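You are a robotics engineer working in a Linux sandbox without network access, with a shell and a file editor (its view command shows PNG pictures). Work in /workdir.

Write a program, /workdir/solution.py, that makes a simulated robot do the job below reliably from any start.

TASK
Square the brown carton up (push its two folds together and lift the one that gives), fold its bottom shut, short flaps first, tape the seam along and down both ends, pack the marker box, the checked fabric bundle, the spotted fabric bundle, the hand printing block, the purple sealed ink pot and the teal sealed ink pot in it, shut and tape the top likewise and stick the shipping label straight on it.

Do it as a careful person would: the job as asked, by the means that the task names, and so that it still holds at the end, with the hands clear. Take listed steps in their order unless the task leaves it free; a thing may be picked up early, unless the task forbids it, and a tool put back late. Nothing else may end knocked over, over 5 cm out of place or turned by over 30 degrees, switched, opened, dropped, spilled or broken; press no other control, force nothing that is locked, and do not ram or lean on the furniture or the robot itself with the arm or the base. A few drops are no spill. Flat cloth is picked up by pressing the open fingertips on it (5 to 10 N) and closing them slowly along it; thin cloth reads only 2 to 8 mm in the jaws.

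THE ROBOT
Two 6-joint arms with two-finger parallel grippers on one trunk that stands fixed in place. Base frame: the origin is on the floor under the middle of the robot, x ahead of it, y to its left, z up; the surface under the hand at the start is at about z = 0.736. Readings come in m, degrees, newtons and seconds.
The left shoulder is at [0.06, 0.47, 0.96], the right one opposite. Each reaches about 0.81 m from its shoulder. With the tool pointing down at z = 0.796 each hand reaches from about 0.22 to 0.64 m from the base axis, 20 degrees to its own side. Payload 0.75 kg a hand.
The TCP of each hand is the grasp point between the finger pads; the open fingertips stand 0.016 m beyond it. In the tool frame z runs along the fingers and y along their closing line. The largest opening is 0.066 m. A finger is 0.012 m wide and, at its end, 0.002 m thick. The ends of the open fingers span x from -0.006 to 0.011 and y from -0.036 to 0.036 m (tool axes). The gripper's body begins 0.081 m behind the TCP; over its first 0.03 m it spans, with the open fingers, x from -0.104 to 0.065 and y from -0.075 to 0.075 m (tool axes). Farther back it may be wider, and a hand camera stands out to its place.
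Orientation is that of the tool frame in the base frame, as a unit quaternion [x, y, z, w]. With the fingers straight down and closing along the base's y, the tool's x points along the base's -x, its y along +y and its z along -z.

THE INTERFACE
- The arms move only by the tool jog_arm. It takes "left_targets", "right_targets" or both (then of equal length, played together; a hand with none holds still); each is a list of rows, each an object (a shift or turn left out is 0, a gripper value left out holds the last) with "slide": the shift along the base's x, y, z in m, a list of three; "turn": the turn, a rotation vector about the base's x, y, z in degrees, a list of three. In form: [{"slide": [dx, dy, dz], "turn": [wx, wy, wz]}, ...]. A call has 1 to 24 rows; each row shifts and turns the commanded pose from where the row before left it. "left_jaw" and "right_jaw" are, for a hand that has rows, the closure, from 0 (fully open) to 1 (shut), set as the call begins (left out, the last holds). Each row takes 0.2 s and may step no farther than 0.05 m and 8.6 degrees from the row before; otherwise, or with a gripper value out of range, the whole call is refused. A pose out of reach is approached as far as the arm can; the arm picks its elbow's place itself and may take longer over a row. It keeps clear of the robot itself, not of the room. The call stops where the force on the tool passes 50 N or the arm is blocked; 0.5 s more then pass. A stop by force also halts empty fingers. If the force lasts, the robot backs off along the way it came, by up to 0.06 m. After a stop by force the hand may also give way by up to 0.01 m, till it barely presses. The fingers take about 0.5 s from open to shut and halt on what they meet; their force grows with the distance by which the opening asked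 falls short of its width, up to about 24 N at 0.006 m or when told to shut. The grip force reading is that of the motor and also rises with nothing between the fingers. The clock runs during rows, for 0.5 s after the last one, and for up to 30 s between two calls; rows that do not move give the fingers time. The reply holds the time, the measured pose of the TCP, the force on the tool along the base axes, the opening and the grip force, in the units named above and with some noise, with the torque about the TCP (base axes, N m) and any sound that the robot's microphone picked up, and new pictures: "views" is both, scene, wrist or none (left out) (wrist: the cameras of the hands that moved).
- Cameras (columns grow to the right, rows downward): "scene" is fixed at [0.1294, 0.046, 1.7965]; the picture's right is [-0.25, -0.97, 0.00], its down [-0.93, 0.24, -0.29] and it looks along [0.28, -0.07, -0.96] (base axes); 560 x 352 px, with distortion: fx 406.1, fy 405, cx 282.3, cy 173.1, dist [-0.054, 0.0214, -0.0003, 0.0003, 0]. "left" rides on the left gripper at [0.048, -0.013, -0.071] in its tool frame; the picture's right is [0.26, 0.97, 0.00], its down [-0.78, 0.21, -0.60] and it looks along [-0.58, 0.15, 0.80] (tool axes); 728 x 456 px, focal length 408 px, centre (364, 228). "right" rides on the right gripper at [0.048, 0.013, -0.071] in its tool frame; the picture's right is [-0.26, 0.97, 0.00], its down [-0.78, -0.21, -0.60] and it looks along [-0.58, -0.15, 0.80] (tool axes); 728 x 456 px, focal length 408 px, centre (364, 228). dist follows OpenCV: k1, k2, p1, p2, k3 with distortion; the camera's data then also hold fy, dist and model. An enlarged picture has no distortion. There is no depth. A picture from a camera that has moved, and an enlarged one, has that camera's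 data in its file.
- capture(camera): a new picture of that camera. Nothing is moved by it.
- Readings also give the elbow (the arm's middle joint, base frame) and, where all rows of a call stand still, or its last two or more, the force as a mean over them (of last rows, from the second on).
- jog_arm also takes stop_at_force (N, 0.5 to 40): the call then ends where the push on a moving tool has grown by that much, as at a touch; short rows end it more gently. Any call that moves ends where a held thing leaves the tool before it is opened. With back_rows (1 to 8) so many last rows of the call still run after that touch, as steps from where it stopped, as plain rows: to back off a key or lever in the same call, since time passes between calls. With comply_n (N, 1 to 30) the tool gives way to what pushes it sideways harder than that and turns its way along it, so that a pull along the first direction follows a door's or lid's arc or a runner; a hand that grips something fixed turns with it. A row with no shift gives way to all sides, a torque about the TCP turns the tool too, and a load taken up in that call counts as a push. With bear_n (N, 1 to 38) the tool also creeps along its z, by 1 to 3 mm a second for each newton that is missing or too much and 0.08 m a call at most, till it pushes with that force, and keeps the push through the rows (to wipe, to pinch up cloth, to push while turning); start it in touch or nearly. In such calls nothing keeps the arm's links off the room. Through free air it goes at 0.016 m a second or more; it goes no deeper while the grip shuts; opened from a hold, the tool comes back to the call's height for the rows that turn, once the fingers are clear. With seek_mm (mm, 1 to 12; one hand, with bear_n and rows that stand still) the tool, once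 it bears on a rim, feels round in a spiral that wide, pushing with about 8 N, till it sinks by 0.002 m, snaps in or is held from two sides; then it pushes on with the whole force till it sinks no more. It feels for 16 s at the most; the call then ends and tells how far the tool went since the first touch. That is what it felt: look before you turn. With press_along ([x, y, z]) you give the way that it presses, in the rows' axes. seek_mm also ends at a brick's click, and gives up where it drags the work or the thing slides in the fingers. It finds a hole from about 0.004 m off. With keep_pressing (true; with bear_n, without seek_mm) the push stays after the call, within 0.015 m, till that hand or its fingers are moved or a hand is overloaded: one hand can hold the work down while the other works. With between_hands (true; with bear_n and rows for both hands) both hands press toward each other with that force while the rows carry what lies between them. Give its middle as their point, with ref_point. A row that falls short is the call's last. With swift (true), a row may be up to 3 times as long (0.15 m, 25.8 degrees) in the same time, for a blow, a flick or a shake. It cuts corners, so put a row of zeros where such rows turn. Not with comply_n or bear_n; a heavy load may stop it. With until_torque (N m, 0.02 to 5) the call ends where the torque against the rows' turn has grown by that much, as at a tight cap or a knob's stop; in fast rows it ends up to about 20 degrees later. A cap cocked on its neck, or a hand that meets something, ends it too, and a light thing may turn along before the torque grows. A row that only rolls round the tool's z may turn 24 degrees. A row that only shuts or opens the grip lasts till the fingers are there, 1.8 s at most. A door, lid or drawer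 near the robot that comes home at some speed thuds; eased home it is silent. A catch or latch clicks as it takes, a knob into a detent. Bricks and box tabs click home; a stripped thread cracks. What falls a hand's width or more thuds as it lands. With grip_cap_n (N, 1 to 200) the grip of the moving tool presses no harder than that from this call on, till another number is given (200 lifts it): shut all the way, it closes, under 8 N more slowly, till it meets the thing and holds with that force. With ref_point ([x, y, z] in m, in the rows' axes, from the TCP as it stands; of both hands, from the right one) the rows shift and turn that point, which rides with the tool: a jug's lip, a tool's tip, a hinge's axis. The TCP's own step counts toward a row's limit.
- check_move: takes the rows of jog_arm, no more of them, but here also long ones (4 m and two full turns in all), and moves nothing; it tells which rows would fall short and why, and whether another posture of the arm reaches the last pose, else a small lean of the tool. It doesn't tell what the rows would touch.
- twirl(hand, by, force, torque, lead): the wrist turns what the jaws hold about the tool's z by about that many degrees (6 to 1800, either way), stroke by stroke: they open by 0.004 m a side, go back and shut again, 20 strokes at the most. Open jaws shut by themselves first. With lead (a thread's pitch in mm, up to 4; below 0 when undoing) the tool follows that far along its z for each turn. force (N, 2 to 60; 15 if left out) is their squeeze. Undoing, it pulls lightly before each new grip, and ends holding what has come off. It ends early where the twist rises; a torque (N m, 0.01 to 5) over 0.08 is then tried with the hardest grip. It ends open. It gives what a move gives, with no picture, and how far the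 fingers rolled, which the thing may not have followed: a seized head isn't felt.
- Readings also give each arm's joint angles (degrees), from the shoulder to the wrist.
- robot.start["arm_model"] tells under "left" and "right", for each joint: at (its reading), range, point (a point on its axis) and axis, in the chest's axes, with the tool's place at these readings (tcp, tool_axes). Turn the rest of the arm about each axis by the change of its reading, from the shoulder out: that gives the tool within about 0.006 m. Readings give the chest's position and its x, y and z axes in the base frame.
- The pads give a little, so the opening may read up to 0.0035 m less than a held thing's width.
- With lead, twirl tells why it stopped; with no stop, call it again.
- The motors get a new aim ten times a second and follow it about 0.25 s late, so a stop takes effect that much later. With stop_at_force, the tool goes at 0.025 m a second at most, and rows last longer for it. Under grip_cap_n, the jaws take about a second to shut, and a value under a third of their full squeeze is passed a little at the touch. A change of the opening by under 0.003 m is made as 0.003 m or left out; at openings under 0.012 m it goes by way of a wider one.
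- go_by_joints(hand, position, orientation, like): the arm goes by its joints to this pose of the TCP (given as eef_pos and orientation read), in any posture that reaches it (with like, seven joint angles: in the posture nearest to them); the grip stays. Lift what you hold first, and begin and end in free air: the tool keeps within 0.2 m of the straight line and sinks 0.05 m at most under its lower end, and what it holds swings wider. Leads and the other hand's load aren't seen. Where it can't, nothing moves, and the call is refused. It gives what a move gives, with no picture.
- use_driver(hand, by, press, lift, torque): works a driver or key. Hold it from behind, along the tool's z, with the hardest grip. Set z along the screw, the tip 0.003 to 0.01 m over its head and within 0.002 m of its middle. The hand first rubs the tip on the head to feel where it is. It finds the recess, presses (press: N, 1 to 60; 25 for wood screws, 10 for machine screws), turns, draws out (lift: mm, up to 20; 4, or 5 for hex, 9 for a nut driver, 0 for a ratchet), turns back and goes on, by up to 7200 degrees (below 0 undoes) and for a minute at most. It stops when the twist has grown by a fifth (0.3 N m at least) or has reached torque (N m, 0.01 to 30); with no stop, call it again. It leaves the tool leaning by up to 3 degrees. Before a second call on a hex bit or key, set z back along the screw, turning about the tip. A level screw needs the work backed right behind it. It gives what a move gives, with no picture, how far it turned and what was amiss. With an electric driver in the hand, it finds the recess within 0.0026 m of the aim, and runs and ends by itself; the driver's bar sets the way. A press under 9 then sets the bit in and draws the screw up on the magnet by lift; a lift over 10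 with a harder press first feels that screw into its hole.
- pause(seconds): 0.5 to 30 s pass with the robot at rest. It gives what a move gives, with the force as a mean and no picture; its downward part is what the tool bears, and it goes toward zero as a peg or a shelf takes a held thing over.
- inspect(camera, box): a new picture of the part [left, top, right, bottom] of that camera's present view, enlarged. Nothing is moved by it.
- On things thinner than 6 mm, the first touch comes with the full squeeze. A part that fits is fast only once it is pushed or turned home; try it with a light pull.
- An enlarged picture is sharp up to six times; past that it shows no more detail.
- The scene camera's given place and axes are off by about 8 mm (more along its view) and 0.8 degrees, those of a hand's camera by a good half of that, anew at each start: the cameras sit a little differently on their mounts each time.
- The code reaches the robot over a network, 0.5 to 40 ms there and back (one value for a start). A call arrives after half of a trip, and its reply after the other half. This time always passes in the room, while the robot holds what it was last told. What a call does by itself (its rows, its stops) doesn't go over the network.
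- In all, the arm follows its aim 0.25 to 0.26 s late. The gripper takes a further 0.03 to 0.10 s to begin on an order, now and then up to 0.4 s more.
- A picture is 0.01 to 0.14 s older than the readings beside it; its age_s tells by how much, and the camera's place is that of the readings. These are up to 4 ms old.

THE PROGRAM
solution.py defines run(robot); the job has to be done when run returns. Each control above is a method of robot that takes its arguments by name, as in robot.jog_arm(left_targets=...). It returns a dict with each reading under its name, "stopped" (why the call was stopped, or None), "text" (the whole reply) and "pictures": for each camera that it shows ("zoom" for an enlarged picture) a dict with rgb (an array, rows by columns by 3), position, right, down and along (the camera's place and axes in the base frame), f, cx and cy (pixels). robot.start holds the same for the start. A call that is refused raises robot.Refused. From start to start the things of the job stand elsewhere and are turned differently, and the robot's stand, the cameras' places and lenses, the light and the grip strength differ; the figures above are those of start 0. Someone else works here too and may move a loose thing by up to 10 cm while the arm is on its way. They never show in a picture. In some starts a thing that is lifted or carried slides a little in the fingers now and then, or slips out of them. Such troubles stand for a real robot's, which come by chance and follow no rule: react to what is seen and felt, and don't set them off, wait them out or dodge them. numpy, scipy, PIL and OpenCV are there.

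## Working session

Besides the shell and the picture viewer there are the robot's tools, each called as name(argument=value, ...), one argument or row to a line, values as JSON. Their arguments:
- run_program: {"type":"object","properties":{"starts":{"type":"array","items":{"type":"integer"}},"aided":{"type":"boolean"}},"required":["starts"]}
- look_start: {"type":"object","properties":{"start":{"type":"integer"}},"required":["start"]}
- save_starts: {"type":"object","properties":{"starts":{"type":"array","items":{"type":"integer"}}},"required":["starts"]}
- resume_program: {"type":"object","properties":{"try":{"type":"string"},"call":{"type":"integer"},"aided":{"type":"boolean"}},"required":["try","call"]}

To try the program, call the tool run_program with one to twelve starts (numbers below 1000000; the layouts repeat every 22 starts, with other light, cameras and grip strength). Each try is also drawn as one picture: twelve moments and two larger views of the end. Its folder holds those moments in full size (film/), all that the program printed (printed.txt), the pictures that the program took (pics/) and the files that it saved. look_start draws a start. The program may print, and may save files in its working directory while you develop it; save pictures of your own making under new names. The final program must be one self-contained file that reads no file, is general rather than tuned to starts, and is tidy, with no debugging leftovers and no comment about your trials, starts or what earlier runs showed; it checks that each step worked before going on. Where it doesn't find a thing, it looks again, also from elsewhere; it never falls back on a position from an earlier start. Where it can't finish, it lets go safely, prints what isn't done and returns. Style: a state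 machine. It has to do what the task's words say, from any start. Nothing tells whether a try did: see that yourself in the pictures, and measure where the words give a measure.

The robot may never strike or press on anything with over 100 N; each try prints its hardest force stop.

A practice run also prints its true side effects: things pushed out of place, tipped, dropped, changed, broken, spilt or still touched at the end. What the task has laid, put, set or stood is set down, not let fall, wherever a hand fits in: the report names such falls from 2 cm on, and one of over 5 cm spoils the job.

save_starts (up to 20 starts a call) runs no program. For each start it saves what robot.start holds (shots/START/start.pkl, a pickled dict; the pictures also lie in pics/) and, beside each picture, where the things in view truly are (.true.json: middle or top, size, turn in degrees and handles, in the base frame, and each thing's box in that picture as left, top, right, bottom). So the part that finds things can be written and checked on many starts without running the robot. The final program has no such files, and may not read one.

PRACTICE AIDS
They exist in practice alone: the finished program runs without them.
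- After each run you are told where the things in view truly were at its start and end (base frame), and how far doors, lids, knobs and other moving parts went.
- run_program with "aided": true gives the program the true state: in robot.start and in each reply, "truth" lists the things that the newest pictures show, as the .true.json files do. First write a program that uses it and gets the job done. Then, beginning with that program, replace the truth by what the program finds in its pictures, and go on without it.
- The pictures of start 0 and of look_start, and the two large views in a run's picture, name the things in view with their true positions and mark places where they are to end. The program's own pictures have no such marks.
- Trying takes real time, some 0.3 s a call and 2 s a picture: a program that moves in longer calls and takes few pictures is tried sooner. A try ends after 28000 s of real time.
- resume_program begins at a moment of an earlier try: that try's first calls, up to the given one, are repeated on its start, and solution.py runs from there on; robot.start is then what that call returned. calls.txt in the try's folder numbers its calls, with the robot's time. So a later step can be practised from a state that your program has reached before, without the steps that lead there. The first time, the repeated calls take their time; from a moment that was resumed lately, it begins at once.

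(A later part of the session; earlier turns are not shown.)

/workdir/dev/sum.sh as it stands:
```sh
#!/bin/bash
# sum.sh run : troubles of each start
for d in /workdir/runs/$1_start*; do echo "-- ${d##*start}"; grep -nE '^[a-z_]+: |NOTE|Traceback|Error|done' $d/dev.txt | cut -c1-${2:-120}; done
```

run_program(
  starts=[3,13,15,18,5,7,14,16,19,10],
  aided=true,
)

```text
start 3: the program ran to its end; ended at 1243 s after 830 calls; force stops 0; side effects: none; picture: runs/114_start3/film.png
truly, at the start (base frame, m): brown carton middle [0.456, 0.062, 0.742], turned -102.0 degrees; marker box middle [0.657, 0.293, 0.751], turned -104.0 degrees; brown carton inside top [0.412, 0.071, 0.829], turned -102.0 degrees; checked fabric bundle middle [0.325, 0.412, 0.757], turned -70.0 degrees; spotted fabric bundle middle [0.51, 0.44, 0.757], turned -100.0 degrees; hand printing block middle [0.497, 0.31, 0.762], turned -96.0 degrees; sealed ink pot middle [0.335, 0.31, 0.761], turned -51.0 degrees; sealed ink pot middle [0.427, 0.311, 0.761], turned -79.0 degrees; shipping label middle [0.462, -0.485, 0.816], turned -81.0 degrees; brown carton back bottom flap middle [0.33, -0.085, 0.752], turned to 0.0 degrees (shut 90.0, open 0.0); brown carton back wall middle [0.421, -0.104, 0.752], turned to 178.0 degrees (shut 90.0, open 0.0); brown carton front bottom flap middle [0.364, 0.081, 0.742], turned to 0.0 degrees (shut 90.0, open 0.0); brown carton left bottom flap middle [0.375, 0.115, 0.749], turned to 0.0 degrees (shut 90.0, open 0.0); brown carton left wall middle [0.463, 0.097, 0.749], turned to 2.0 degrees (shut 90.0, open 0.0); brown carton back top flap middle [0.513, -0.123, 0.752], turned to 0.0 degrees (shut 90.0, open 0.0); brown carton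 front top flap middle [0.548, 0.043, 0.742], turned to 0.0 degrees (shut 90.0, open 0.0)
truly, at the end (base frame, m): brown carton middle [0.459, 0.034, 0.793], turned -38.0 degrees; shipping label middle [0.377, -0.068, 0.846], turned -129.0 degrees; label feeder middle [0.488, -0.481, 0.778], turned -81.0 degrees
truly, parts that move: brown carton back bottom flap turns from 90 (shut) to 0 (open) degrees: 0 at the start, -8.9 to 90.3 on the way, 90 at the end; brown carton back wall turns from 90 (shut) to 0 (open) degrees: 178 at the start, 45 to 178 on the way, 90.7 at the end; brown carton front bottom flap turns from 90 (shut) to 0 (open) degrees: 0 at the start, -3.7 to 90.3 on the way, 90 at the end; brown carton left bottom flap turns from 90 (shut) to 0 (open) degrees: 0 at the start, 0 to 93.2 on the way, 89.7 at the end; brown carton left wall turns from 90 (shut) to 0 (open) degrees: 2 at the start, 2 to 135 on the way, 89.3 at the end; brown carton back top flap turns from 90 (shut) to 0 (open) degrees: 0 at the start, -1.7 to 90.3 on the way, 90.1 at the end; brown carton front top flap turns from 90 (shut) to 0 (open) degrees: 0 at the start, -9.1 to 90.3 on the way, 90.1 at the end; brown carton right top flap turns from 90 (shut) to 0 (open) degrees: -0 at the start, -0 to 90 on the way, 89.9 at the end

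start 13: the program ran to its end; ended at 1149 s after 775 calls; force stops 0; side effects: none; picture: runs/114_start13/film.png
truly, at the start (base frame, m): brown carton middle [0.461, 0.088, 0.744], turned -82.0 degrees; marker box middle [0.685, 0.385, 0.752], turned -125.0 degrees; brown carton inside top [0.417, 0.082, 0.831], turned -82.0 degrees; checked fabric bundle middle [0.4, 0.452, 0.758], turned -44.0 degrees; spotted fabric bundle middle [0.533, 0.433, 0.758], turned -87.0 degrees; hand printing block middle [0.588, 0.298, 0.764], turned -86.0 degrees; sealed ink pot middle [0.398, 0.33, 0.763], turned -79.0 degrees; sealed ink pot middle [0.473, 0.328, 0.763], turned -64.0 degrees; shipping label middle [0.616, -0.44, 0.817], turned -111.0 degrees; brown carton back bottom flap middle [0.393, -0.094, 0.754], turned to 0.0 degrees (shut 90.0, open 0.0); brown carton front bottom flap middle [0.369, 0.074, 0.744], turned to 0.0 degrees (shut 90.0, open 0.0); brown carton left bottom flap middle [0.367, 0.11, 0.751], turned to 0.0 degrees (shut 90.0, open 0.0); brown carton left wall middle [0.456, 0.123, 0.751], turned to 2.0 degrees (shut 90.0, open 0.0); brown carton back wall middle [0.486, -0.08, 0.754], turned to 178.0 degrees (shut 90.0, open 0.0); brown carton left top flap middle [0.545, 0.136, 0.751], turned to 0.0 degrees (shut 90.0, open 0.0); brown carton front top flap middle [0.554, 0.102, 0.744], turned to 0.0 degrees (shut 90.0, open 0.0)
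truly, at the end (base frame, m): brown carton middle [0.496, 0.029, 0.795], turned -43.0 degrees; shipping label middle [0.404, -0.067, 0.847], turned -132.0 degrees
truly, parts that move: brown carton back bottom flap turns from 90 (shut) to 0 (open) degrees: 0 at the start, -9.5 to 90.3 on the way, 90 at the end; brown carton front bottom flap turns from 90 (shut) to 0 (open) degrees: 0 at the start, -2.3 to 90.3 on the way, 90 at the end; brown carton left bottom flap turns from 90 (shut) to 0 (open) degrees: 0 at the start, 0 to 95.8 on the way, 89.7 at the end; brown carton left wall turns from 90 (shut) to 0 (open) degrees: 2 at the start, 2 to 135 on the way, 88.9 at the end; brown carton back wall turns from 90 (shut) to 0 (open) degrees: 178 at the start, 45 to 178 on the way, 91.1 at the end; brown carton left top flap turns from 90 (shut) to 0 (open) degrees: 0 at the start, -2.4 to 91.2 on the way, 89.9 at the end; brown carton front top flap turns from 90 (shut) to 0 (open) degrees: 0 at the start, -15 to 90.3 on the way, 90.1 at the end; brown carton back top flap turns from 90 (shut) to 0 (open) degrees: 0 at the start, -1.3 to 90.3 on the way, 90.2 at the end

start 15: the program ran to its end; ended at 442 s after 322 calls; force stops 0; side effects: none; picture: runs/114_start15/film.png
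truly, at the start (base frame, m): brown carton middle [0.468, 0.003, 0.737], turned -96.0 degrees; marker box middle [0.664, 0.209, 0.745], turned -100.0 degrees; brown carton inside top [0.423, 0.007, 0.823], turned -96.0 degrees; checked fabric bundle middle [0.417, 0.299, 0.751], turned -91.0 degrees; spotted fabric bundle middle [0.561, 0.285, 0.751], turned -91.0 degrees; hand printing block middle [0.561, 0.184, 0.756], turned -88.0 degrees; sealed ink pot middle [0.382, 0.202, 0.755], turned -76.0 degrees; sealed ink pot middle [0.472, 0.193, 0.755], turned -76.0 degrees; shipping label middle [0.41, -0.534, 0.81], turned -96.0 degrees; brown carton back bottom flap middle [0.358, -0.157, 0.747], turned to 0.0 degrees (shut 90.0, open 0.0); brown carton front bottom flap middle [0.374, 0.012, 0.737], turned to 0.0 degrees (shut 90.0, open 0.0); brown carton left bottom flap middle [0.382, 0.046, 0.744], turned to 0.0 degrees (shut 90.0, open 0.0); brown carton back wall middle [0.451, -0.166, 0.747], turned to 178.0 degrees (shut 90.0, open 0.0); brown carton left wall middle [0.471, 0.038, 0.744], turned to 2.0 degrees (shut 90.0, open 0.0); brown carton back top flap middle [0.545, -0.176, 0.747], turned to 0.0 degrees (shut 90.0, open 0.0); brown carton front top flap middle [0.561, -0.007, 0.737], turned to 0.0 degrees (shut 90.0, open 0.0)
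truly, at the end (base frame, m): brown carton middle [0.42, -0.039, 0.737], turned -83.0 degrees; marker box middle [0.666, 0.231, 0.745], turned -99.0 degrees; brown carton inside top [0.376, -0.045, 0.824], turned -83.0 degrees; checked fabric bundle middle [0.417, 0.299, 0.751], turned -91.0 degrees; spotted fabric bundle middle [0.561, 0.285, 0.751], turned -91.0 degrees; hand printing block middle [0.567, 0.197, 0.756], turned -83.0 degrees; sealed ink pot middle [0.382, 0.202, 0.755], turned -76.0 degrees; sealed ink pot middle [0.448, 0.203, 0.755], turned -83.0 degrees; shipping label middle [0.41, -0.534, 0.81], turned -96.0 degrees; label feeder middle [0.436, -0.537, 0.772], turned -96.0 degrees; red tape gun middle [0.458, -0.386, 0.764], turned -2.0 degrees
truly, parts that move: brown carton back bottom flap turns from 90 (shut) to 0 (open) degrees: 0 at the start, -8.2 to 13.2 on the way, 1.3 at the end; brown carton front bottom flap turns from 90 (shut) to 0 (open) degrees: 0 at the start, -1.8 to 0.7 on the way, 0.6 at the end; brown carton left bottom flap turns from 90 (shut) to 0 (open) degrees: 0 at the start, -0.9 to 0.9 on the way, -0.4 at the end; brown carton back wall turns from 90 (shut) to 0 (open) degrees: 178 at the start, 112.1 to 178 on the way, 173.4 at the end; brown carton left wall turns from 90 (shut) to 0 (open) degrees: 2 at the start, 2 to 67.9 on the way, 14.6 at the end; brown carton back top flap turns from 90 (shut) to 0 (open) degrees: 0 at the start, -8.3 to 0 on the way, -0.7 at the end; brown carton front top flap turns from 90 (shut) to 0 (open) degrees: 0 at the start, 0 to 0 on the way, 0 at the end; brown carton right top flap turns from 90 (shut) to 0 (open) degrees: -0 at the start, -0 to 1.5 on the way, 0.7 at the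 end

start 18: the program ran to its end; ended at 1424 s after 946 calls; force stops 4, the hardest at 59 N; side effects: none; picture: runs/114_start18/film.png
truly, at the start (base frame, m): brown carton middle [0.445, 0.008, 0.736], turned -95.0 degrees; marker box middle [0.64, 0.216, 0.744], turned -99.0 degrees; brown carton inside top [0.401, 0.012, 0.822], turned -95.0 degrees; checked fabric bundle middle [0.392, 0.304, 0.75], turned -90.0 degrees; spotted fabric bundle middle [0.536, 0.291, 0.75], turned -90.0 degrees; hand printing block middle [0.537, 0.191, 0.755], turned -87.0 degrees; sealed ink pot middle [0.358, 0.207, 0.754], turned -75.0 degrees; sealed ink pot middle [0.448, 0.199, 0.754], turned -75.0 degrees; shipping label middle [0.39, -0.529, 0.809], turned -95.0 degrees; brown carton back bottom flap middle [0.336, -0.152, 0.745], turned to 0.0 degrees (shut 90.0, open 0.0); brown carton front bottom flap middle [0.352, 0.017, 0.736], turned to 0.0 degrees (shut 90.0, open 0.0); brown carton left bottom flap middle [0.359, 0.052, 0.742], turned to 0.0 degrees (shut 90.0, open 0.0); brown carton back wall middle [0.429, -0.161, 0.745], turned to 178.0 degrees (shut 90.0, open 0.0); brown carton left wall middle [0.448, 0.043, 0.742], turned to 2.0 degrees (shut 90.0, open 0.0); brown carton back top flap middle [0.523, -0.169, 0.745], turned to 0.0 degrees (shut 90.0, open 0.0); brown carton front top flap middle [0.539, 0.0, 0.736], turned to 0.0 degrees (shut 90.0, open 0.0)
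truly, at the end (base frame, m): brown carton middle [0.482, 0.012, 0.786], turned -40.0 degrees; marker box middle [0.487, -0.066, 0.751], turned -38.0 degrees; brown carton inside top [0.426, -0.055, 0.742], turned -40.0 degrees; checked fabric bundle middle [0.403, 0.006, 0.757], turned -130.0 degrees; sealed ink pot middle [0.484, -0.054, 0.781], turned -64.0 degrees; shipping label middle [0.39, -0.529, 0.809], turned -95.0 degrees; label feeder middle [0.416, -0.531, 0.771], turned -95.0 degrees; red tape gun middle [0.454, -0.37, 0.763], turned 12.0 degrees
truly, parts that move: brown carton back bottom flap turns from 90 (shut) to 0 (open) degrees: 0 at the start, -8.7 to 90.3 on the way, 90 at the end; brown carton front bottom flap turns from 90 (shut) to 0 (open) degrees: 0 at the start, -2.7 to 90.3 on the way, 90 at the end; brown carton left bottom flap turns from 90 (shut) to 0 (open) degrees: 0 at the start, 0 to 91.4 on the way, 89.7 at the end; brown carton back wall turns from 90 (shut) to 0 (open) degrees: 178 at the start, 45 to 178 on the way, 91.3 at the end; brown carton left wall turns from 90 (shut) to 0 (open) degrees: 2 at the start, 2 to 135 on the way, 88.7 at the end; brown carton back top flap turns from 90 (shut) to 0 (open) degrees: 0 at the start, -1.1 to 90.3 on the way, 52.4 at the end; brown carton front top flap turns from 90 (shut) to 0 (open) degrees: 0 at the start, -12 to 90.3 on the way, 52.5 at the end; brown carton right wall turns from 90 (shut) to 0 (open) degrees: 2 at the start, 2 to 135 on the way, 88.6 at the end

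start 5: the program ran to its end; ended at 217 s after 149 calls; force stops 0; side effects: none; picture: runs/114_start5/film.png
truly, at the start (base frame, m): brown carton middle [0.456, 0.044, 0.735], turned -91.0 degrees; marker box middle [0.636, 0.265, 0.743], turned -95.0 degrees; brown carton inside top [0.412, 0.045, 0.821], turned -91.0 degrees; checked fabric bundle middle [0.382, 0.335, 0.749], turned -86.0 degrees; spotted fabric bundle middle [0.527, 0.332, 0.749], turned -86.0 degrees; hand printing block middle [0.535, 0.232, 0.754], turned -83.0 degrees; sealed ink pot middle [0.355, 0.236, 0.753], turned -71.0 degrees; sealed ink pot middle [0.445, 0.234, 0.753], turned -71.0 degrees; shipping label middle [0.44, -0.496, 0.808], turned -91.0 degrees; brown carton back bottom flap middle [0.359, -0.124, 0.744], turned to 0.0 degrees (shut 90.0, open 0.0); brown carton front bottom flap middle [0.363, 0.046, 0.735], turned to 0.0 degrees (shut 90.0, open 0.0); brown carton left bottom flap middle [0.367, 0.081, 0.742], turned to 0.0 degrees (shut 90.0, open 0.0); brown carton back wall middle [0.453, -0.126, 0.744], turned to 178.0 degrees (shut 90.0, open 0.0); brown carton left wall middle [0.457, 0.079, 0.742], turned to 2.0 degrees (shut 90.0, open 0.0); brown carton back top flap middle [0.547, -0.128, 0.744], turned to 0.0 degrees (shut 90.0, open 0.0); brown carton front top flap middle [0.55, 0.042, 0.735], turned to 0.0 degrees (shut 90.0, open 0.0)
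truly, at the end (base frame, m): brown carton middle [0.352, 0.059, 0.735], turned -90.0 degrees; marker box middle [0.636, 0.265, 0.743], turned -95.0 degrees; brown carton inside top [0.307, 0.06, 0.821], turned -90.0 degrees; checked fabric bundle middle [0.382, 0.335, 0.749], turned -86.0 degrees; spotted fabric bundle middle [0.527, 0.332, 0.749], turned -86.0 degrees; hand printing block middle [0.535, 0.232, 0.754], turned -83.0 degrees; sealed ink pot middle [0.355, 0.236, 0.753], turned -71.0 degrees; sealed ink pot middle [0.445, 0.234, 0.753], turned -71.0 degrees; shipping label middle [0.44, -0.496, 0.808], turned -91.0 degrees; label feeder middle [0.466, -0.496, 0.77], turned -91.0 degrees
truly, parts that move: brown carton back bottom flap turns from 90 (shut) to 0 (open) degrees: 0 at the start, 0 to 0.2 on the way, 0.2 at the end; brown carton front bottom flap turns from 90 (shut) to 0 (open) degrees: 0 at the start, 0 to 0 on the way, 0 at the end; brown carton left bottom flap turns from 90 (shut) to 0 (open) degrees: 0 at the start, 0 to 0.2 on the way, 0.2 at the end; brown carton back wall turns from 90 (shut) to 0 (open) degrees: 178 at the start, 178 to 178 on the way, 178 at the end; brown carton left wall turns from 90 (shut) to 0 (open) degrees: 2 at the start, 2 to 2 on the way, 2 at the end; brown carton back top flap turns from 90 (shut) to 0 (open) degrees: 0 at the start, 0 to 0.1 on the way, 0.1 at the end; brown carton front top flap turns from 90 (shut) to 0 (open) degrees: 0 at the start, 0 to 0 on the way, 0 at the end; brown carton right wall turns from 90 (shut) to 0 (open) degrees: 2 at the start, 2 to 2 on the way, 2 at the end

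start 7: the program ran to its end; ended at 1127 s after 764 calls; force stops 0; side effects: none; picture: runs/114_start7/film.png
truly, at the start (base frame, m): brown carton middle [0.445, 0.024, 0.74], turned -93.0 degrees; marker box middle [0.631, 0.24, 0.748], turned -97.0 degrees; brown carton inside top [0.4, 0.026, 0.826], turned -93.0 degrees; checked fabric bundle middle [0.379, 0.318, 0.754], turned -88.0 degrees; spotted fabric bundle middle [0.524, 0.31, 0.754], turned -88.0 degrees; hand printing block middle [0.529, 0.21, 0.759], turned -85.0 degrees; sealed ink pot middle [0.349, 0.219, 0.758], turned -73.0 degrees; sealed ink pot middle [0.439, 0.215, 0.758], turned -73.0 degrees; shipping label middle [0.413, -0.515, 0.813], turned -93.0 degrees; brown carton back bottom flap middle [0.342, -0.141, 0.75], turned to 0.0 degrees (shut 90.0, open 0.0); brown carton back wall middle [0.436, -0.146, 0.75], turned to 178.0 degrees (shut 90.0, open 0.0); brown carton front bottom flap middle [0.351, 0.029, 0.74], turned to 0.0 degrees (shut 90.0, open 0.0); brown carton left bottom flap middle [0.357, 0.064, 0.747], turned to 0.0 degrees (shut 90.0, open 0.0); brown carton left wall middle [0.446, 0.059, 0.747], turned to 2.0 degrees (shut 90.0, open 0.0); brown carton back top flap middle [0.53, -0.15, 0.75], turned to 0.0 degrees (shut 90.0, open 0.0); brown carton front top flap middle [0.538, 0.019, 0.74], turned to 0.0 degrees (shut 90.0, open 0.0)
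truly, at the end (base frame, m): brown carton middle [0.466, 0.032, 0.79], turned -40.0 degrees; shipping label middle [0.381, -0.066, 0.843], turned -128.0 degrees; label feeder middle [0.439, -0.516, 0.775], turned -93.0 degrees; red tape gun middle [0.464, -0.366, 0.767], turned -2.0 degrees
truly, parts that move: brown carton back bottom flap turns from 90 (shut) to 0 (open) degrees: 0 at the start, -10.7 to 90.3 on the way, 90 at the end; brown carton back wall turns from 90 (shut) to 0 (open) degrees: 178 at the start, 45 to 178 on the way, 90.2 at the end; brown carton front bottom flap turns from 90 (shut) to 0 (open) degrees: 0 at the start, -2.3 to 90.3 on the way, 90 at the end; brown carton left bottom flap turns from 90 (shut) to 0 (open) degrees: 0 at the start, -0.1 to 93.1 on the way, 89.7 at the end; brown carton left wall turns from 90 (shut) to 0 (open) degrees: 2 at the start, 2 to 135 on the way, 89.8 at the end; brown carton back top flap turns from 90 (shut) to 0 (open) degrees: 0 at the start, -1.1 to 90.3 on the way, 90.2 at the end; brown carton front top flap turns from 90 (shut) to 0 (open) degrees: 0 at the start, -17.6 to 90.3 on the way, 90.1 at the end; brown carton right wall turns from 90 (shut) to 0 (open) degrees: 2 at the start, 2 to 135 on the way, 89.8 at the end

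start 14: the program ran to its end; ended at 1186 s after 789 calls; force stops 1, the hardest at 54 N; side effects: none; picture: runs/114_start14/film.png
truly, at the start (base frame, m): brown carton middle [0.394, 0.055, 0.732], turned -79.0 degrees; marker box middle [0.598, 0.288, 0.74], turned -90.0 degrees; brown carton inside top [0.35, 0.047, 0.819], turned -79.0 degrees; checked fabric bundle middle [0.323, 0.401, 0.746], turned -91.0 degrees; spotted fabric bundle middle [0.456, 0.374, 0.746], turned -105.0 degrees; hand printing block middle [0.506, 0.279, 0.752], turned -73.0 degrees; sealed ink pot middle [0.312, 0.257, 0.751], turned -92.0 degrees; sealed ink pot middle [0.402, 0.264, 0.751], turned -65.0 degrees; shipping label middle [0.498, -0.502, 0.805], turned -89.0 degrees; tissue paper pack middle [0.519, 0.576, 0.745], turned -83.0 degrees; brown carton back bottom flap middle [0.334, -0.129, 0.742], turned to 0.0 degrees (shut 90.0, open 0.0); brown carton front bottom flap middle [0.302, 0.038, 0.732], turned to 0.0 degrees (shut 90.0, open 0.0); brown carton left bottom flap middle [0.299, 0.073, 0.739], turned to 0.0 degrees (shut 90.0, open 0.0); brown carton back wall middle [0.426, -0.112, 0.742], turned to 178.0 degrees (shut 90.0, open 0.0); brown carton left wall middle [0.387, 0.09, 0.739], turned to 2.0 degrees (shut 90.0, open 0.0); brown carton left top flap middle [0.476, 0.107, 0.739], turned to 0.0 degrees (shut 90.0, open 0.0)
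truly, at the end (base frame, m): brown carton middle [0.455, 0.032, 0.783], turned -39.0 degrees; shipping label middle [0.498, -0.502, 0.805], turned -89.0 degrees; label feeder middle [0.524, -0.501, 0.768], turned -89.0 degrees
truly, parts that move: brown carton back bottom flap turns from 90 (shut) to 0 (open) degrees: 0 at the start, -8.7 to 90.3 on the way, 90 at the end; brown carton front bottom flap turns from 90 (shut) to 0 (open) degrees: 0 at the start, -2 to 90.3 on the way, 90 at the end; brown carton left bottom flap turns from 90 (shut) to 0 (open) degrees: 0 at the start, 0 to 90.6 on the way, 89.7 at the end; brown carton back wall turns from 90 (shut) to 0 (open) degrees: 178 at the start, 45 to 178 on the way, 91.3 at the end; brown carton left wall turns from 90 (shut) to 0 (open) degrees: 2 at the start, 2 to 135 on the way, 88.7 at the end; brown carton left top flap turns from 90 (shut) to 0 (open) degrees: 0 at the start, -1.3 to 90.5 on the way, 89.8 at the end; brown carton back top flap turns from 90 (shut) to 0 (open) degrees: 0 at the start, -1.2 to 90.3 on the way, 90.1 at the end; brown carton right wall turns from 90 (shut) to 0 (open) degrees: 2 at the start, 2 to 135 on the way, 88.7 at the end

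start 16: the program ran to its end; ended at 1146 s after 764 calls; force stops 0; side effects: kit markers broken; picture: runs/114_start16/film.png
truly, at the start (base frame, m): brown carton middle [0.451, 0.045, 0.735], turned -92.0 degrees; marker box middle [0.633, 0.264, 0.743], turned -96.0 degrees; brown carton inside top [0.407, 0.046, 0.821], turned -92.0 degrees; checked fabric bundle middle [0.381, 0.337, 0.749], turned -87.0 degrees; spotted fabric bundle middle [0.526, 0.332, 0.749], turned -87.0 degrees; hand printing block middle [0.532, 0.232, 0.754], turned -84.0 degrees; sealed ink pot middle [0.352, 0.238, 0.753], turned -72.0 degrees; sealed ink pot middle [0.442, 0.235, 0.753], turned -72.0 degrees; shipping label middle [0.429, -0.495, 0.808], turned -92.0 degrees; brown carton back bottom flap middle [0.352, -0.122, 0.744], turned to 0.0 degrees (shut 90.0, open 0.0); brown carton front bottom flap middle [0.358, 0.048, 0.735], turned to 0.0 degrees (shut 90.0, open 0.0); brown carton left bottom flap middle [0.363, 0.082, 0.741], turned to 0.0 degrees (shut 90.0, open 0.0); brown carton back wall middle [0.446, -0.125, 0.744], turned to 178.0 degrees (shut 90.0, open 0.0); brown carton left wall middle [0.452, 0.08, 0.741], turned to 2.0 degrees (shut 90.0, open 0.0); tissue paper pack middle [0.587, 0.525, 0.748], turned -90.0 degrees; brown carton back top flap middle [0.54, -0.128, 0.744], turned to 0.0 degrees (shut 90.0, open 0.0)
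truly, at the end (base frame, m): brown carton middle [0.467, 0.032, 0.785], turned -37.0 degrees; shipping label middle [0.39, -0.076, 0.838], turned -127.0 degrees; label feeder middle [0.455, -0.496, 0.77], turned -92.0 degrees
truly, parts that move: brown carton back bottom flap turns from 90 (shut) to 0 (open) degrees: 0 at the start, -9.8 to 90.3 on the way, 90 at the end; brown carton front bottom flap turns from 90 (shut) to 0 (open) degrees: 0 at the start, -1.6 to 90.3 on the way, 90 at the end; brown carton left bottom flap turns from 90 (shut) to 0 (open) degrees: 0 at the start, 0 to 92.6 on the way, 89.7 at the end; brown carton back wall turns from 90 (shut) to 0 (open) degrees: 178 at the start, 45 to 178 on the way, 91 at the end; brown carton left wall turns from 90 (shut) to 0 (open) degrees: 2 at the start, 2 to 135 on the way, 89 at the end; brown carton back top flap turns from 90 (shut) to 0 (open) degrees: 0 at the start, -0.7 to 90.3 on the way, 90.2 at the end; brown carton front top flap turns from 90 (shut) to 0 (open) degrees: 0 at the start, -16.4 to 90.3 on the way, 90.1 at the end; brown carton right wall turns from 90 (shut) to 0 (open) degrees: 2 at the start, 2 to 135 on the way, 89 at the end

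start 19: the program ran to its end; ended at 1152 s after 770 calls; force stops 0; side effects: none; picture: runs/114_start19/film.png
truly, at the start (base frame, m): brown carton middle [0.453, 0.072, 0.745], turned -89.0 degrees; marker box middle [0.623, 0.301, 0.753], turned -93.0 degrees; brown carton inside top [0.408, 0.071, 0.832], turned -89.0 degrees; checked fabric bundle middle [0.367, 0.36, 0.759], turned -84.0 degrees; spotted fabric bundle middle [0.512, 0.363, 0.759], turned -84.0 degrees; hand printing block middle [0.524, 0.264, 0.765], turned -81.0 degrees; sealed ink pot middle [0.344, 0.26, 0.764], turned -69.0 degrees; sealed ink pot middle [0.434, 0.262, 0.764], turned -69.0 degrees; shipping label middle [0.459, -0.468, 0.818], turned -89.0 degrees; brown carton back bottom flap middle [0.362, -0.1, 0.755], turned to 0.0 degrees (shut 90.0, open 0.0); brown carton front bottom flap middle [0.359, 0.07, 0.745], turned to 0.0 degrees (shut 90.0, open 0.0); brown carton left bottom flap middle [0.362, 0.105, 0.752], turned to 0.0 degrees (shut 90.0, open 0.0); brown carton back wall middle [0.456, -0.098, 0.755], turned to 178.0 degrees (shut 90.0, open 0.0); brown carton left wall middle [0.452, 0.107, 0.752], turned to 2.0 degrees (shut 90.0, open 0.0); brown carton back top flap middle [0.55, -0.096, 0.755], turned to 0.0 degrees (shut 90.0, open 0.0); brown carton front top flap middle [0.547, 0.074, 0.745], turned to 0.0 degrees (shut 90.0, open 0.0)
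truly, at the end (base frame, m): brown carton middle [0.463, 0.039, 0.795], turned -37.0 degrees; shipping label middle [0.381, -0.063, 0.848], turned -127.0 degrees; label feeder middle [0.485, -0.467, 0.781], turned -89.0 degrees
truly, parts that move: brown carton back bottom flap turns from 90 (shut) to 0 (open) degrees: 0 at the start, -10.1 to 90.3 on the way, 90 at the end; brown carton front bottom flap turns from 90 (shut) to 0 (open) degrees: 0 at the start, -1.9 to 90.3 on the way, 90 at the end; brown carton left bottom flap turns from 90 (shut) to 0 (open) degrees: 0 at the start, 0 to 93.6 on the way, 89.7 at the end; brown carton back wall turns from 90 (shut) to 0 (open) degrees: 178 at the start, 45 to 178 on the way, 89.8 at the end; brown carton left wall turns from 90 (shut) to 0 (open) degrees: 2 at the start, 2 to 135 on the way, 90.2 at the end; brown carton back top flap turns from 90 (shut) to 0 (open) degrees: 0 at the start, -0.8 to 90.3 on the way, 90.2 at the end; brown carton front top flap turns from 90 (shut) to 0 (open) degrees: 0 at the start, -14.7 to 90.3 on the way, 90.1 at the end; brown carton right bottom flap turns from 90 (shut) to 0 (open) degrees: -0 at the start, -1.1 to 90 on the way, 89.7 at the end

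start 10: the program ran to its end; ended at 1210 s after 833 calls; force stops 0; side effects: none; picture: runs/114_start10/film.png
truly, at the start (base frame, m): brown carton middle [0.443, 0.031, 0.739], turned -107.0 degrees; marker box middle [0.637, 0.218, 0.747], turned -102.0 degrees; brown carton inside top [0.4, 0.044, 0.826], turned -107.0 degrees; checked fabric bundle middle [0.402, 0.354, 0.753], turned -82.0 degrees; spotted fabric bundle middle [0.523, 0.313, 0.753], turned -118.0 degrees; hand printing block middle [0.521, 0.216, 0.759], turned -76.0 degrees; sealed ink pot middle [0.352, 0.238, 0.758], turned -95.0 degrees; sealed ink pot middle [0.438, 0.216, 0.758], turned -79.0 degrees; shipping label middle [0.402, -0.558, 0.812], turned -87.0 degrees; brown carton back bottom flap middle [0.304, -0.105, 0.749], turned to 0.0 degrees (shut 90.0, open 0.0); brown carton back wall middle [0.394, -0.132, 0.749], turned to 178.0 degrees (shut 90.0, open 0.0); brown carton front bottom flap middle [0.353, 0.058, 0.739], turned to 0.0 degrees (shut 90.0, open 0.0); brown carton back top flap middle [0.484, -0.159, 0.749], turned to 0.0 degrees (shut 90.0, open 0.0); brown carton left bottom flap middle [0.367, 0.09, 0.746], turned to 0.0 degrees (shut 90.0, open 0.0); brown carton left wall middle [0.453, 0.064, 0.746], turned to 2.0 degrees (shut 90.0, open 0.0); brown carton front top flap middle [0.533, 0.004, 0.739], turned to 0.0 degrees (shut 90.0, open 0.0)
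truly, at the end (base frame, m): brown carton middle [0.459, 0.043, 0.79], turned -39.0 degrees; shipping label middle [0.373, -0.054, 0.842], turned -130.0 degrees; label feeder middle [0.428, -0.557, 0.775], turned -87.0 degrees; red tape gun middle [0.458, -0.364, 0.766], turned -13.0 degrees
truly, parts that move: brown carton back bottom flap turns from 90 (shut) to 0 (open) degrees: 0 at the start, -11.4 to 90.3 on the way, 90 at the end; brown carton back wall turns from 90 (shut) to 0 (open) degrees: 178 at the start, 45 to 178 on the way, 91.1 at the end; brown carton front bottom flap turns from 90 (shut) to 0 (open) degrees: 0 at the start, -1.2 to 90.3 on the way, 90 at the end; brown carton back top flap turns from 90 (shut) to 0 (open) degrees: 0 at the start, -0.7 to 90.3 on the way, 90.2 at the end; brown carton left bottom flap turns from 90 (shut) to 0 (open) degrees: 0 at the start, 0 to 93.9 on the way, 89.7 at the end; brown carton left wall turns from 90 (shut) to 0 (open) degrees: 2 at the start, 2 to 135 on the way, 88.9 at the end; brown carton front top flap turns from 90 (shut) to 0 (open) degrees: 0 at the start, -16.5 to 90.3 on the way, 90.1 at the end; brown carton right top flap turns from 90 (shut) to 0 (open) degrees: -0 at the start, -0.1 to 90 on the way, 89.9 at the end
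```

```bash
cd /workdir; dev/sum.sh 114 150
```

```text
-- 10
9:square_up: the folds do not give
165:   832 done [-8.  5. -1.] 0 0 [-1. -1.] op 0.01 e [-1. -1.  0.]
167:All done.
-- 13
153:   774 done [-6. -5. -1.] 0 0 [-1. -1.] op 0.0101 e [-1. -1.  0.]
155:All done.
-- 14
140:708 NOTE heard: thud
141:put_gun_back: stopped in row 7 (right hand): the held thing left the tool; the commanded pose is now the measured one
148:take_gun: the right arm cannot take the posture [  30.   80.   12.   31.  120. -132.]
154:737 NOTE right hand out of reach, approached as far as the arm can: row 6 (row 6: the arm would meet the robot's body; short by 0.02 m and 2.0 deg
155:take_gun: a pose was out of reach
157:745 NOTE right hand out of reach, approached as far as the arm can: row 1 (row 1: the arm can't take that pose from this posture; short by 0.0 m a
158:review_flaps: a pose was out of reach
168:take_gun: stopped in row 1 (right hand): the force on the tool passed its limit at 54 N (the readings are from after the stop); the commanded pose
171:Not done: fold and tape its top; stick the label on
-- 15
9:89 NOTE heard: thud
14:stand_up: stopped in row 6 (right hand): the held thing left the tool; the commanded pose is now the measured one
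24:stand_up: the right hand does not hold the flap
26:163 NOTE heard: thud
35:stand_up: the right hand does not hold the flap
37:212 NOTE heard: thud
46:stand_up: the right hand does not hold the flap
48:266 NOTE heard: thud
54:301 NOTE heard: thud
58:stand_up: the right hand does not hold the flap
61:Not done: square the carton up; fold and tape its bottom; turn it over; pack the marker box; pack the checked fabric bundle; pack the spotted fabri
-- 16
66:374 NOTE heard: crack
154:   763 done [ 0. -2. -2.] -1 0 [-3. -2.] op 0.01 e [-2. -0.  0.]
156:All done.
-- 18
34:tape_near_end: the tape did not run onto the near end
44:tape_near_end: the tape did not run onto the near end
121:take_good: the purple ink pot has been moved
162:take_gun: stopped in row 10 (right hand): the force on the tool passed its limit at 59 N (the readings are from after the stop); the commanded pos
170:take_gun: stopped in row 10 (right hand): the force on the tool passed its limit at 51 N (the readings are from after the stop); the commanded pos
178:take_gun: stopped in row 9 (right hand): the force on the tool passed its limit at 55 N (the readings are from after the stop); the commanded pose
190:fold_back: the carton has strayed from its place
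209:take_gun: stopped in row 10 (right hand): the force on the tool passed its limit at 55 N (the readings are from after the stop); the commanded pos
212:Not done: fold and tape its top; stick the label on
-- 19
153:   769 done [-6.  8. -0.] 1 0 [-0. -0.] op 0.0099 e [-0.  0. -0.]
155:All done.
-- 3
156:784 NOTE right hand out of reach, approached as far as the arm can: row 7 (row 7: the arm would meet the robot's body; short by 0.004 m and 0.0 de
157:press_label: a pose was out of reach
160:795 NOTE right hand out of reach, approached as far as the arm can: row 3 (row 3: the arm would meet the robot's body; short by 0.004 m and 0.0 de
161:press_label: a pose was out of reach
166:   829 done [-4.  2. -1.] -1 0 [-2. -1.] op 0.01 e [-3. -1.  0.]
168:All done.
-- 5
9:square_up: the folds do not give
12:101 NOTE right hand out of reach, approached as far as the arm can: row 5 (row 5: the arm would meet the robot's body; short by 0.007 m and 0.0 deg
13:stand_up: a pose was out of reach
16:114 NOTE right hand out of reach, approached as far as the arm can: row 8 (row 8: the arm would meet the robot's body; short by 0.012 m and 0.0 deg
17:stand_up: a pose was out of reach
20:127 NOTE right hand out of reach, approached as far as the arm can: row 6 (row 6: the arm would meet the robot's body; short by 0.011 m and 0.0 deg
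21:stand_up: a pose was out of reach
24:140 NOTE right hand out of reach, approached as far as the arm can: row 5 (row 5: the arm would meet the robot's body; short by 0.007 m and 0.0 deg
25:stand_up: a pose was out of reach
28:Not done: square the carton up; fold and tape its bottom; turn it over; pack the marker box; pack the checked fabric bundle; pack the spotted fabri
-- 7
153:   763 done [-3.  4. -1.] 2 0 [-1. -1.] op 0.01 e [-2.  1.  2.]
155:All done.
```

```bash
cd /workdir && sed -n 60,72p runs/114_start16/dev.txt; python3 dev/tr.py 114 16 take_good 22 left | cut -c1-160; cat src/45_things.py | sed -n 1,86p
```

```text
== 349 take_good t=528 k=0.72
      card 0.98 table 0.016   350  seen [ 0.385 -0.002] 2 th 90/None err [ 2. -0.  3.] 0.1 t90 
      site off 2 0
    marker scene [-1.  1.] 0 hand [-3.  0.] 1 sh 0.66
== 362 stow_good t=544 k=0.72
    cc [-0.3  1.1  0. ]
374 NOTE heard: crack
    in: mark [ 36. -58.  16.] 0 
== 381 next_good t=576 k=0.72
== 381 take_good1 t=576 k=0.72
      card 0.90 table 0.016   382  seen [ 0.381 -0.014] 0 th 90/None err [ 3. -1.  3.] 0.1 t90 
      site off 14 -2
    checke scene [ 1. -1.] 0 hand [ 2. -0.] 0 sh 0.55
353 | l tip 203 297 243 e -2 0 0 rot 0 0 0 push 0 0 0 F 13 -3 1 op 65.6 
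354 | l tip 261 279 54 e -1 2 1 rot 0 0 0 push 0 0 0 F 16 -4 -3 op 65.6 
355 | l tip 262 277 53 e 0 0 0 rot 0 0 0 push 0 0 0 F 18 -5 -3 op 65.6 
357 | l tip 262 276 36 e 1 -1 0 rot 0 -1 0 push 0 0 0 F 2 -1 -3 op 65.6 
358 | l tip 259 276 19 e -3 -1 -3 rot 0 0 0 push 0 0 0 F 17 -4 -4 op 65.6 
359 | l tip 263 276 9 e 1 -1 1 rot 0 0 0 push 0 0 0 F 17 -4 -5 op 65.6 
360 | l tip 265 275 9 e 3 -2 1 rot 0 -1 0 push 0 0 0 F 12 -4 -4 op 45.2 
361 | l tip 263 276 50 e 1 -1 -3 rot 0 0 0 push 0 0 0 F -5 1 8 op 42.4 
362 | l tip 206 296 239 e 1 -1 -4 rot 0 0 0 push 0 0 0 F -3 1 7 op 42.0 
363 | l tip -1 45 227 e -1 -1 -3 rot 0 0 0 push 0 0 0 F -12 11 2 op 42.0 
365 | l tip 31 -23 138 e -2 -1 -1 rot 0 0 0 push 0 0 0 F 7 -12 0 op 42.0 
366 | l tip 32 -23 140 e 0 -2 0 rot 0 0 0 push 0 0 0 F -7 11 6 op 42.0 
367 | l tip 33 -21 138 e 0 1 -1 rot 0 0 0 push 0 0 0 F -8 13 5 op 42.0 
368 | l tip 33 -20 138 e 0 1 -2 rot 0 0 0 push 0 0 0 F -6 9 6 op 42.0 
369 | l tip 33 -23 111 e 1 0 1 rot 0 0 0 push 0 0 0 F -1 1 -4 op 42.0 
370 | l tip 33 -23 87 e 0 3 -2 rot 0 0 0 push 0 0 0 F 3 -6 -3 op 42.0 
371 | l tip 34 -28 70 e 1 0 1 rot 0 0 0 push 0 0 0 F 6 -8 -3 op 42.0 


class Good(Thing):
    """A thing to pack. `hold` tells where the fingers take it (along it, how high, how wide it is there) and how the
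    hand leans; `slot` is its pose in the carton, and `turns` are the headings from which it looks the same."""

    def __init__(self, name, colour, pieces, patch, period, hold, slot):
        super().__init__(name, (colour,), pieces, patch, period)
        self.along, self.height, self.width, self.lean = hold
        self.slot, self.gape = placed(*slot), min(self.width + 0.02, WIDE)

    def grip(self, roll=0.0):
        """The hand's pose in the good's frame."""
        return tip_at(vec(self.along, 0, self.height + 0.02 * abs(sin(roll))), rot(X, roll) @ pitched(X, self.lean))

    @property
    def square_grips(self):
        return [self.grip(roll) for roll in (0, 4, -4, 8, -8)]

    @property
    def far_grips(self):
        """Grips that reach farther, as they lean more and may sit askew."""
        along = -0.025 if self.period == 180 else self.along
        return [tip_at(vec(along, 0, self.height + 0.02 * abs(sin(roll))), rot(heading(skew), roll) @ pitched(heading(skew), 34))
                for skew in ((0, 10, -10, 18, -18) if self.period > 15 else (0,)) for roll in (0, 5, -5, 10, -10, 14, -14)]

    def stowed(self):
        """The hand's pose in the carton. It only just fits between the long flaps, so it rolls to reach aside."""
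        upright = self.slot.then(self.grip())
        rolled = [upright.swung(upright.at(*TIP), Y, roll) for roll in np.arange(-25, 25, 0.5)]
        hand = min(rolled, key=lambda pose: abs(pose.at(*RAIL)[0]))
        foot = np.vstack(self.pieces) * vec(1, 1, 0)
        return hand.moved((self.slot.p[2] - hand.then(self.grip().inverse()).points(foot)[:, 2].min()) * UP)


def goods():
    box = [brick((-0.055, -0.0225, 0), (0.055, 0.0225, 0.02))]
    bundle = [brick((-0.049, -0.02, 0.005), (0.049, 0.02, 0.028))]
    block = [brick((-0.024, -0.024, 0.003), (0.024, 0.024, 0.02)), drum(0, 0, 0.011, 0.02, 0.043)]
    pot = [drum(0, 0, 0.022, 0.03, 0.041)]
    return [
        Good("marker box", "blue", box, 0.07, 180, (-0.022, 0.005, 0.045, 25), (0.033, -0.056, 0.007, -90)),
        Good("checked fabric bundle", "pink", bundle, 0.08, 180, (0.024, 0.007, 0.042, 2), (0.036, 0.061, 0.006, -90)),
        Good("spotted fabric bundle", "green", bundle, 0.08, 180, (0.025, 0.007, 0.042, 2), (-0.036, 0.063, 0.006, -90)),
        Good("hand printing block", "card", block, 0.05, 90, (0.004, 0.024, 0.024, 34), (-0.034, -0.074, 0.007, -96)),
        Good("purple ink pot", "purple", pot, 0.045, 15, (0.004, 0.023, 0.044, 26), (-0.036, -0.018, 0.006, -96)),
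        Good("teal ink pot", "teal", pot, 0.045, 15, (0.003, 0.023, 0.044, 22), (0.032, -0.044, 0.027, -90))]


def tape_gun():
    handle = np.vstack([brick((x, 0.023, -0.012), (-0.165, 0.045, 0.012)) for x in (-0.294, -0.26, -0.23)])
    return Thing("tape gun", ("red", "tape"), [GUN_TAPE[0], handle], 0.11, 360, (-0.1045, 0.059))


def shipping_label():
    return Thing("shipping label", ("white",), [brick((-0.057, -0.038, 0), (0.057, 0.038, 0))], 0.09, 180)


# The gun's frame has its origin in the roller, x from the handle toward the roller and z along the roller's axle.
ROLLER, GUN_HEIGHT, HANDLE, LABEL_HEIGHT = 0.012, 0.029, 0.022, 0.075
GUN_GRIP = tip_at(vec(-0.169, 0.034, -0.024), pitched(X, 43))
GUN_TAPE = [drum(-0.1045, 0.059, 0.054, -0.024, 0.024),
            np.vstack([drum(0, 0, ROLLER, -0.024, 0.024), drum(-0.06, 0.07, 0.001, -0.024, 0.024)])]


def gun_held(droop=1.5, along=0.0, across=0.0):
    """The gun's pose in the tool frame, once it has turned and slid between the fingers."""
    return GUN_GRIP.inverse().then(placed(along, 0, across, 0).swung(vec(-0.224, 0, 0.012), Y, droop))


def label_grip(slant):
    """The hand's pose in the label's frame; it comes from the right, at this angle to the label's length."""
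    return tip_at(vec(-0.051, -0.02, 0), frame(heading(slant) * sin(78) - UP * cos(78), -UP))


def hanging_label():
    """The three thirds of the label as they hang from the fingers, in the frame that it was taken in."""
    edges = np.cumsum([vec(-0.057, 0, 0)] + [0.038 * vec(cos(droop), 0, -sin(droop)) for droop in (4, 18, 24)], axis=0)
    held = placed(0, 0, 0, 0).swung(vec(-0.051, -0.02, 0), X, -22)
    return [held.points([edge + y * Y for edge in pair for y in (-0.038, 0.038)]) for pair in zip(edges, edges[1:])]


def gun_taping(y, z, lean):
    """The gun's pose in the frame of the carton's lid, with its roller on the seam's plane."""
    forward, aside = -UP * cos(lean) - Y * sin(lean), -Y * cos(lean) + UP * sin(lean)
    return Pose(vec(0, y, z), np.column_stack([forward, aside, np.cross(forward, aside)]))
```

```bash
cd /workdir && cat dev/tr.py; python3 dev/tr.py 114 16 stow_good 19 left 6| cut -c1-160; for s in 7 19 10 3 13 14 18; do echo $s; python3 dev/tr.py 114 $s stow_good 19 left | cut -c1-160 | awk '$7<75' | head -6; done; grep -h "in: mark" runs/114_*/dev.txt | grep -v chec
```

```text
exec(open('/workdir/dev/lib.py').read())
class U(pickle.Unpickler):
    def persistent_load(s,n): return globals().get(n)
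def state(run,st,key):
    n,name,d=U(open(f'{rundir(run,st)}/state_{key}.pkl','rb')).load(); j=Job.__new__(Job); j.__dict__.update(d); j.n=n; return j
def trace(run,st,key,count,hands='lr',skip=0,frame=None):
    j=state(run,st,key); S=frame or j.carton.pose; L=[e for e in getlog(run,st) if j.n+skip<e['n']<=j.n+skip+count]
    for e in L:
        if 'q' not in e or e['name'] in('inspect','capture'): continue
        s=f"{e['n']}"
        for n,side in (('left',1),('right',-1)):
            if n[0] not in hands: continue
            P,G=tool_pose(side,e['q'][n]),tool_pose(side,e['goal'][n]); i=lambda v:' '.join(str(int(round(x))) for x in v)
            s+=f" | {n[0]} tip {i(S.local(P.at(*TIP))*1000)} e {i((P.at(*TIP)-G.at(*TIP))@S.R*1000)} rot {i(turn_of(P.R@G.R.T)@S.R)} push {i(e['push'][n]@S.R)} F {i(-np.array(e['r'][n+'_ft_force'])@S.R)} op {e['r'][n+'_opening']*1000:.1f}"
        print(s,e['r'].get('heard') or '')
if __name__=='__main__' and len(sys.argv)>1:
    a=sys.argv; trace(int(a[1]),int(a[2]),a[3],int(a[4]),*(a[5:6] or ['lr']),*map(int,a[6:7]))
369 | l tip 34 -21 111 e 1 0 1 rot 0 0 0 push 0 0 0 F -1 1 -4 op 42.0 
370 | l tip 33 -22 87 e 0 3 -2 rot 0 0 0 push 0 0 0 F 3 -6 -3 op 42.0 
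371 | l tip 34 -27 70 e 1 0 1 rot 0 0 0 push 0 0 0 F 6 -8 -3 op 42.0 
372 | l tip 36 -30 52 e 3 -1 2 rot 0 0 0 push 0 0 0 F 8 -13 -3 op 41.6 
373 | l tip 36 -33 32 e 3 0 2 rot 0 0 0 push 0 0 0 F 3 -6 -3 op 41.2 
374 | l tip 35 -35 23 e 2 -1 4 rot 0 0 0 push 0 0 0 F 6 -12 -7 op 40.8 crack
375 | l tip 36 -35 22 e 3 -1 4 rot -1 0 0 push 0 0 0 F -2 2 -6 op 40.8 
376 | l tip 33 -34 18 e 0 0 -1 rot 0 0 0 push 0 0 0 F -1 2 -4 op 54.0 
377 | l tip -1 47 227 e -1 0 -3 rot 0 0 0 push 0 0 0 F -9 10 2 op 53.6 
378 | l tip -2 48 227 e -2 1 -3 rot 1 0 0 push 0 0 0 F -10 9 2 op 0.0 
379 | l tip -2 48 227 e -2 1 -3 rot 1 0 0 push 0 0 0 F -6 5 3 op 66.0 
380 | l tip -128 526 349 e 0 0 0 rot 0 0 0 push 0 0 0 F -7 -2 -4 op 66.0 
385 | l tip -3 356 243 e 0 1 1 rot 0 0 0 push 0 0 0 F 8 -3 2 op 62.0 
386 | l tip 29 342 53 e -2 2 1 rot 0 0 0 push 0 0 0 F 7 -4 -3 op 62.0 
387 | l tip 31 340 52 e 0 -1 0 rot 0 0 -1 push 0 0 0 F 7 -3 -3 op 62.0 
7
377 | l tip 33 -28 71 e 0 -1 1 rot 0 0 0 push 0 0 0 F 6 -11 -3 op 45.6 
378 | l tip 34 -31 51 e 1 -1 2 rot 0 0 0 push 0 0 0 F 6 -11 -5 op 45.6 
379 | l tip 34 -35 32 e 1 -2 3 rot 0 0 1 push 0 0 0 F 6 -10 -5 op 45.4 
380 | l tip 35 -35 22 e 2 -1 3 rot 0 0 1 push 0 0 0 F 5 -12 -6 op 45.4 
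381 | l tip 33 -35 19 e 0 -1 0 rot 0 0 0 push 0 0 0 F -2 4 -6 op 45.2 
382 | l tip 30 -36 18 e -3 -2 0 rot 0 0 -1 push 0 0 0 F 2 -3 -4 op 54.2 
19
377 | l tip 35 -27 71 e 2 0 1 rot 0 0 0 push 0 0 0 F 5 -9 -2 op 44.9 
378 | l tip 35 -30 51 e 2 -1 1 rot 0 0 0 push 0 0 0 F 7 -11 -2 op 44.9 
379 | l tip 35 -32 30 e 2 0 1 rot 0 0 0 push 0 0 0 F 6 -11 -4 op 44.9 
380 | l tip 35 -35 21 e 2 -1 3 rot 0 0 0 push 0 0 0 F 8 -12 -6 op 45.2 
381 | l tip 36 -35 22 e 3 -1 3 rot 0 0 0 push 0 0 0 F 0 1 -7 op 45.2 
382 | l tip 33 -35 17 e 0 -1 -1 rot 0 0 0 push 0 0 0 F -1 -1 -3 op 54.1 
10
434 | l tip 35 -27 71 e 2 0 1 rot 0 0 0 push 0 0 0 F 5 -8 -3 op 44.2 
435 | l tip 35 -28 50 e 2 1 0 rot 0 0 0 push 0 0 0 F 6 -11 -3 op 44.2 
436 | l tip 35 -30 30 e 2 3 1 rot 0 0 0 push 0 0 0 F 6 -11 -3 op 44.2 
437 | l tip 36 -32 20 e 3 2 2 rot 0 0 0 push 0 0 0 F 7 -11 -5 op 44.2 
438 | l tip 36 -34 20 e 3 0 2 rot 0 0 1 push 0 0 0 F 7 -12 -5 op 44.2 
439 | l tip 34 -34 18 e 1 0 -1 rot 0 0 0 push 0 0 0 F 8 -12 -4 op 54.2 
3
398 | l tip 33 -25 69 e 0 2 -1 rot 0 0 0 push 0 0 0 F 8 -11 -2 op 43.9 
399 | l tip 33 -28 47 e 0 2 -2 rot 0 0 0 push 0 0 0 F 6 -11 -2 op 43.9 
400 | l tip 32 -31 27 e -1 2 -3 rot 0 0 0 push 0 0 0 F 6 -12 -3 op 43.9 
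401 | l tip 33 -33 21 e 0 1 2 rot 0 0 0 push 0 0 0 F 3 -7 -2 op 43.9 
402 | l tip 33 -33 17 e 0 1 -1 rot 0 0 0 push 0 0 0 F 8 -13 -3 op 43.9 
403 | l tip 32 -33 17 e -1 1 -1 rot 0 0 0 push 0 0 0 F 2 -4 0 op 54.0 
13
374 | l tip 34 -27 70 e 1 0 1 rot 0 0 0 push 0 0 0 F 3 -4 -3 op 45.6 
375 | l tip 33 -30 51 e 0 0 1 rot 0 0 0 push 0 0 0 F 7 -11 -2 op 45.6 
376 | l tip 33 -33 30 e 0 -1 1 rot 0 0 0 push 0 0 0 F 7 -10 -4 op 45.6 
377 | l tip 35 -37 25 e 2 -3 6 rot 0 0 0 push 0 0 0 F 7 -11 -8 op 45.6 
378 | l tip 34 -35 20 e 1 -1 1 rot 0 -1 0 push 0 0 0 F -3 3 -7 op 44.1 
379 | l tip 34 -35 20 e 1 -1 1 rot 0 -1 0 push 0 0 0 F 0 0 0 op 53.8 
14
381 | l tip 35 -28 70 e 2 -1 0 rot 0 0 0 push 0 0 0 F 5 -7 -2 op 43.5 
382 | l tip 35 -30 49 e 2 0 0 rot 0 0 0 push 0 0 0 F 6 -11 -5 op 43.5 
383 | l tip 35 -32 30 e 2 0 1 rot 0 0 0 push 0 0 0 F 5 -11 -4 op 43.5 
384 | l tip 35 -34 18 e 2 0 0 rot 0 0 0 push 0 0 0 F 6 -11 -4 op 43.5 
385 | l tip 35 -33 17 e 2 1 -2 rot 0 0 0 push 0 0 0 F -8 15 8 op 43.5 
386 | l tip 33 -33 17 e 0 1 -2 rot 0 0 0 push 0 0 0 F -5 9 8 op 53.7 
18
494 | l tip 33 -26 70 e 0 1 0 rot 0 0 0 push 0 0 0 F 5 -10 -3 op 44.1 
495 | l tip 33 -29 48 e 0 1 -1 rot 0 0 0 push 0 0 0 F 6 -10 -4 op 44.1 
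496 | l tip 33 -31 29 e 0 1 0 rot 0 0 0 push 0 0 0 F 6 -10 -4 op 44.1 
497 | l tip 34 -33 19 e 1 1 0 rot 0 0 0 push 0 0 0 F 5 -11 -5 op 44.1 
498 | l tip 33 -34 18 e 0 0 0 rot 0 0 0 push 0 0 0 F 5 -7 -5 op 54.0 
    in: mark [ 37. -50.  17.] 0 
    in: mark [ 29. -58.  17.] 0 
    in: mark [ 28. -49.  17.] 0 
    in: mark [ 36. -58.  16.] 0 
    in: mark [ 32. -55.  18.] 0 
    in: mark [ 37. -50.  18.] 0 
    in: mark [ 33. -55.  17.] 0 
    in: mark [ 33. -56.  17.] 0 
```

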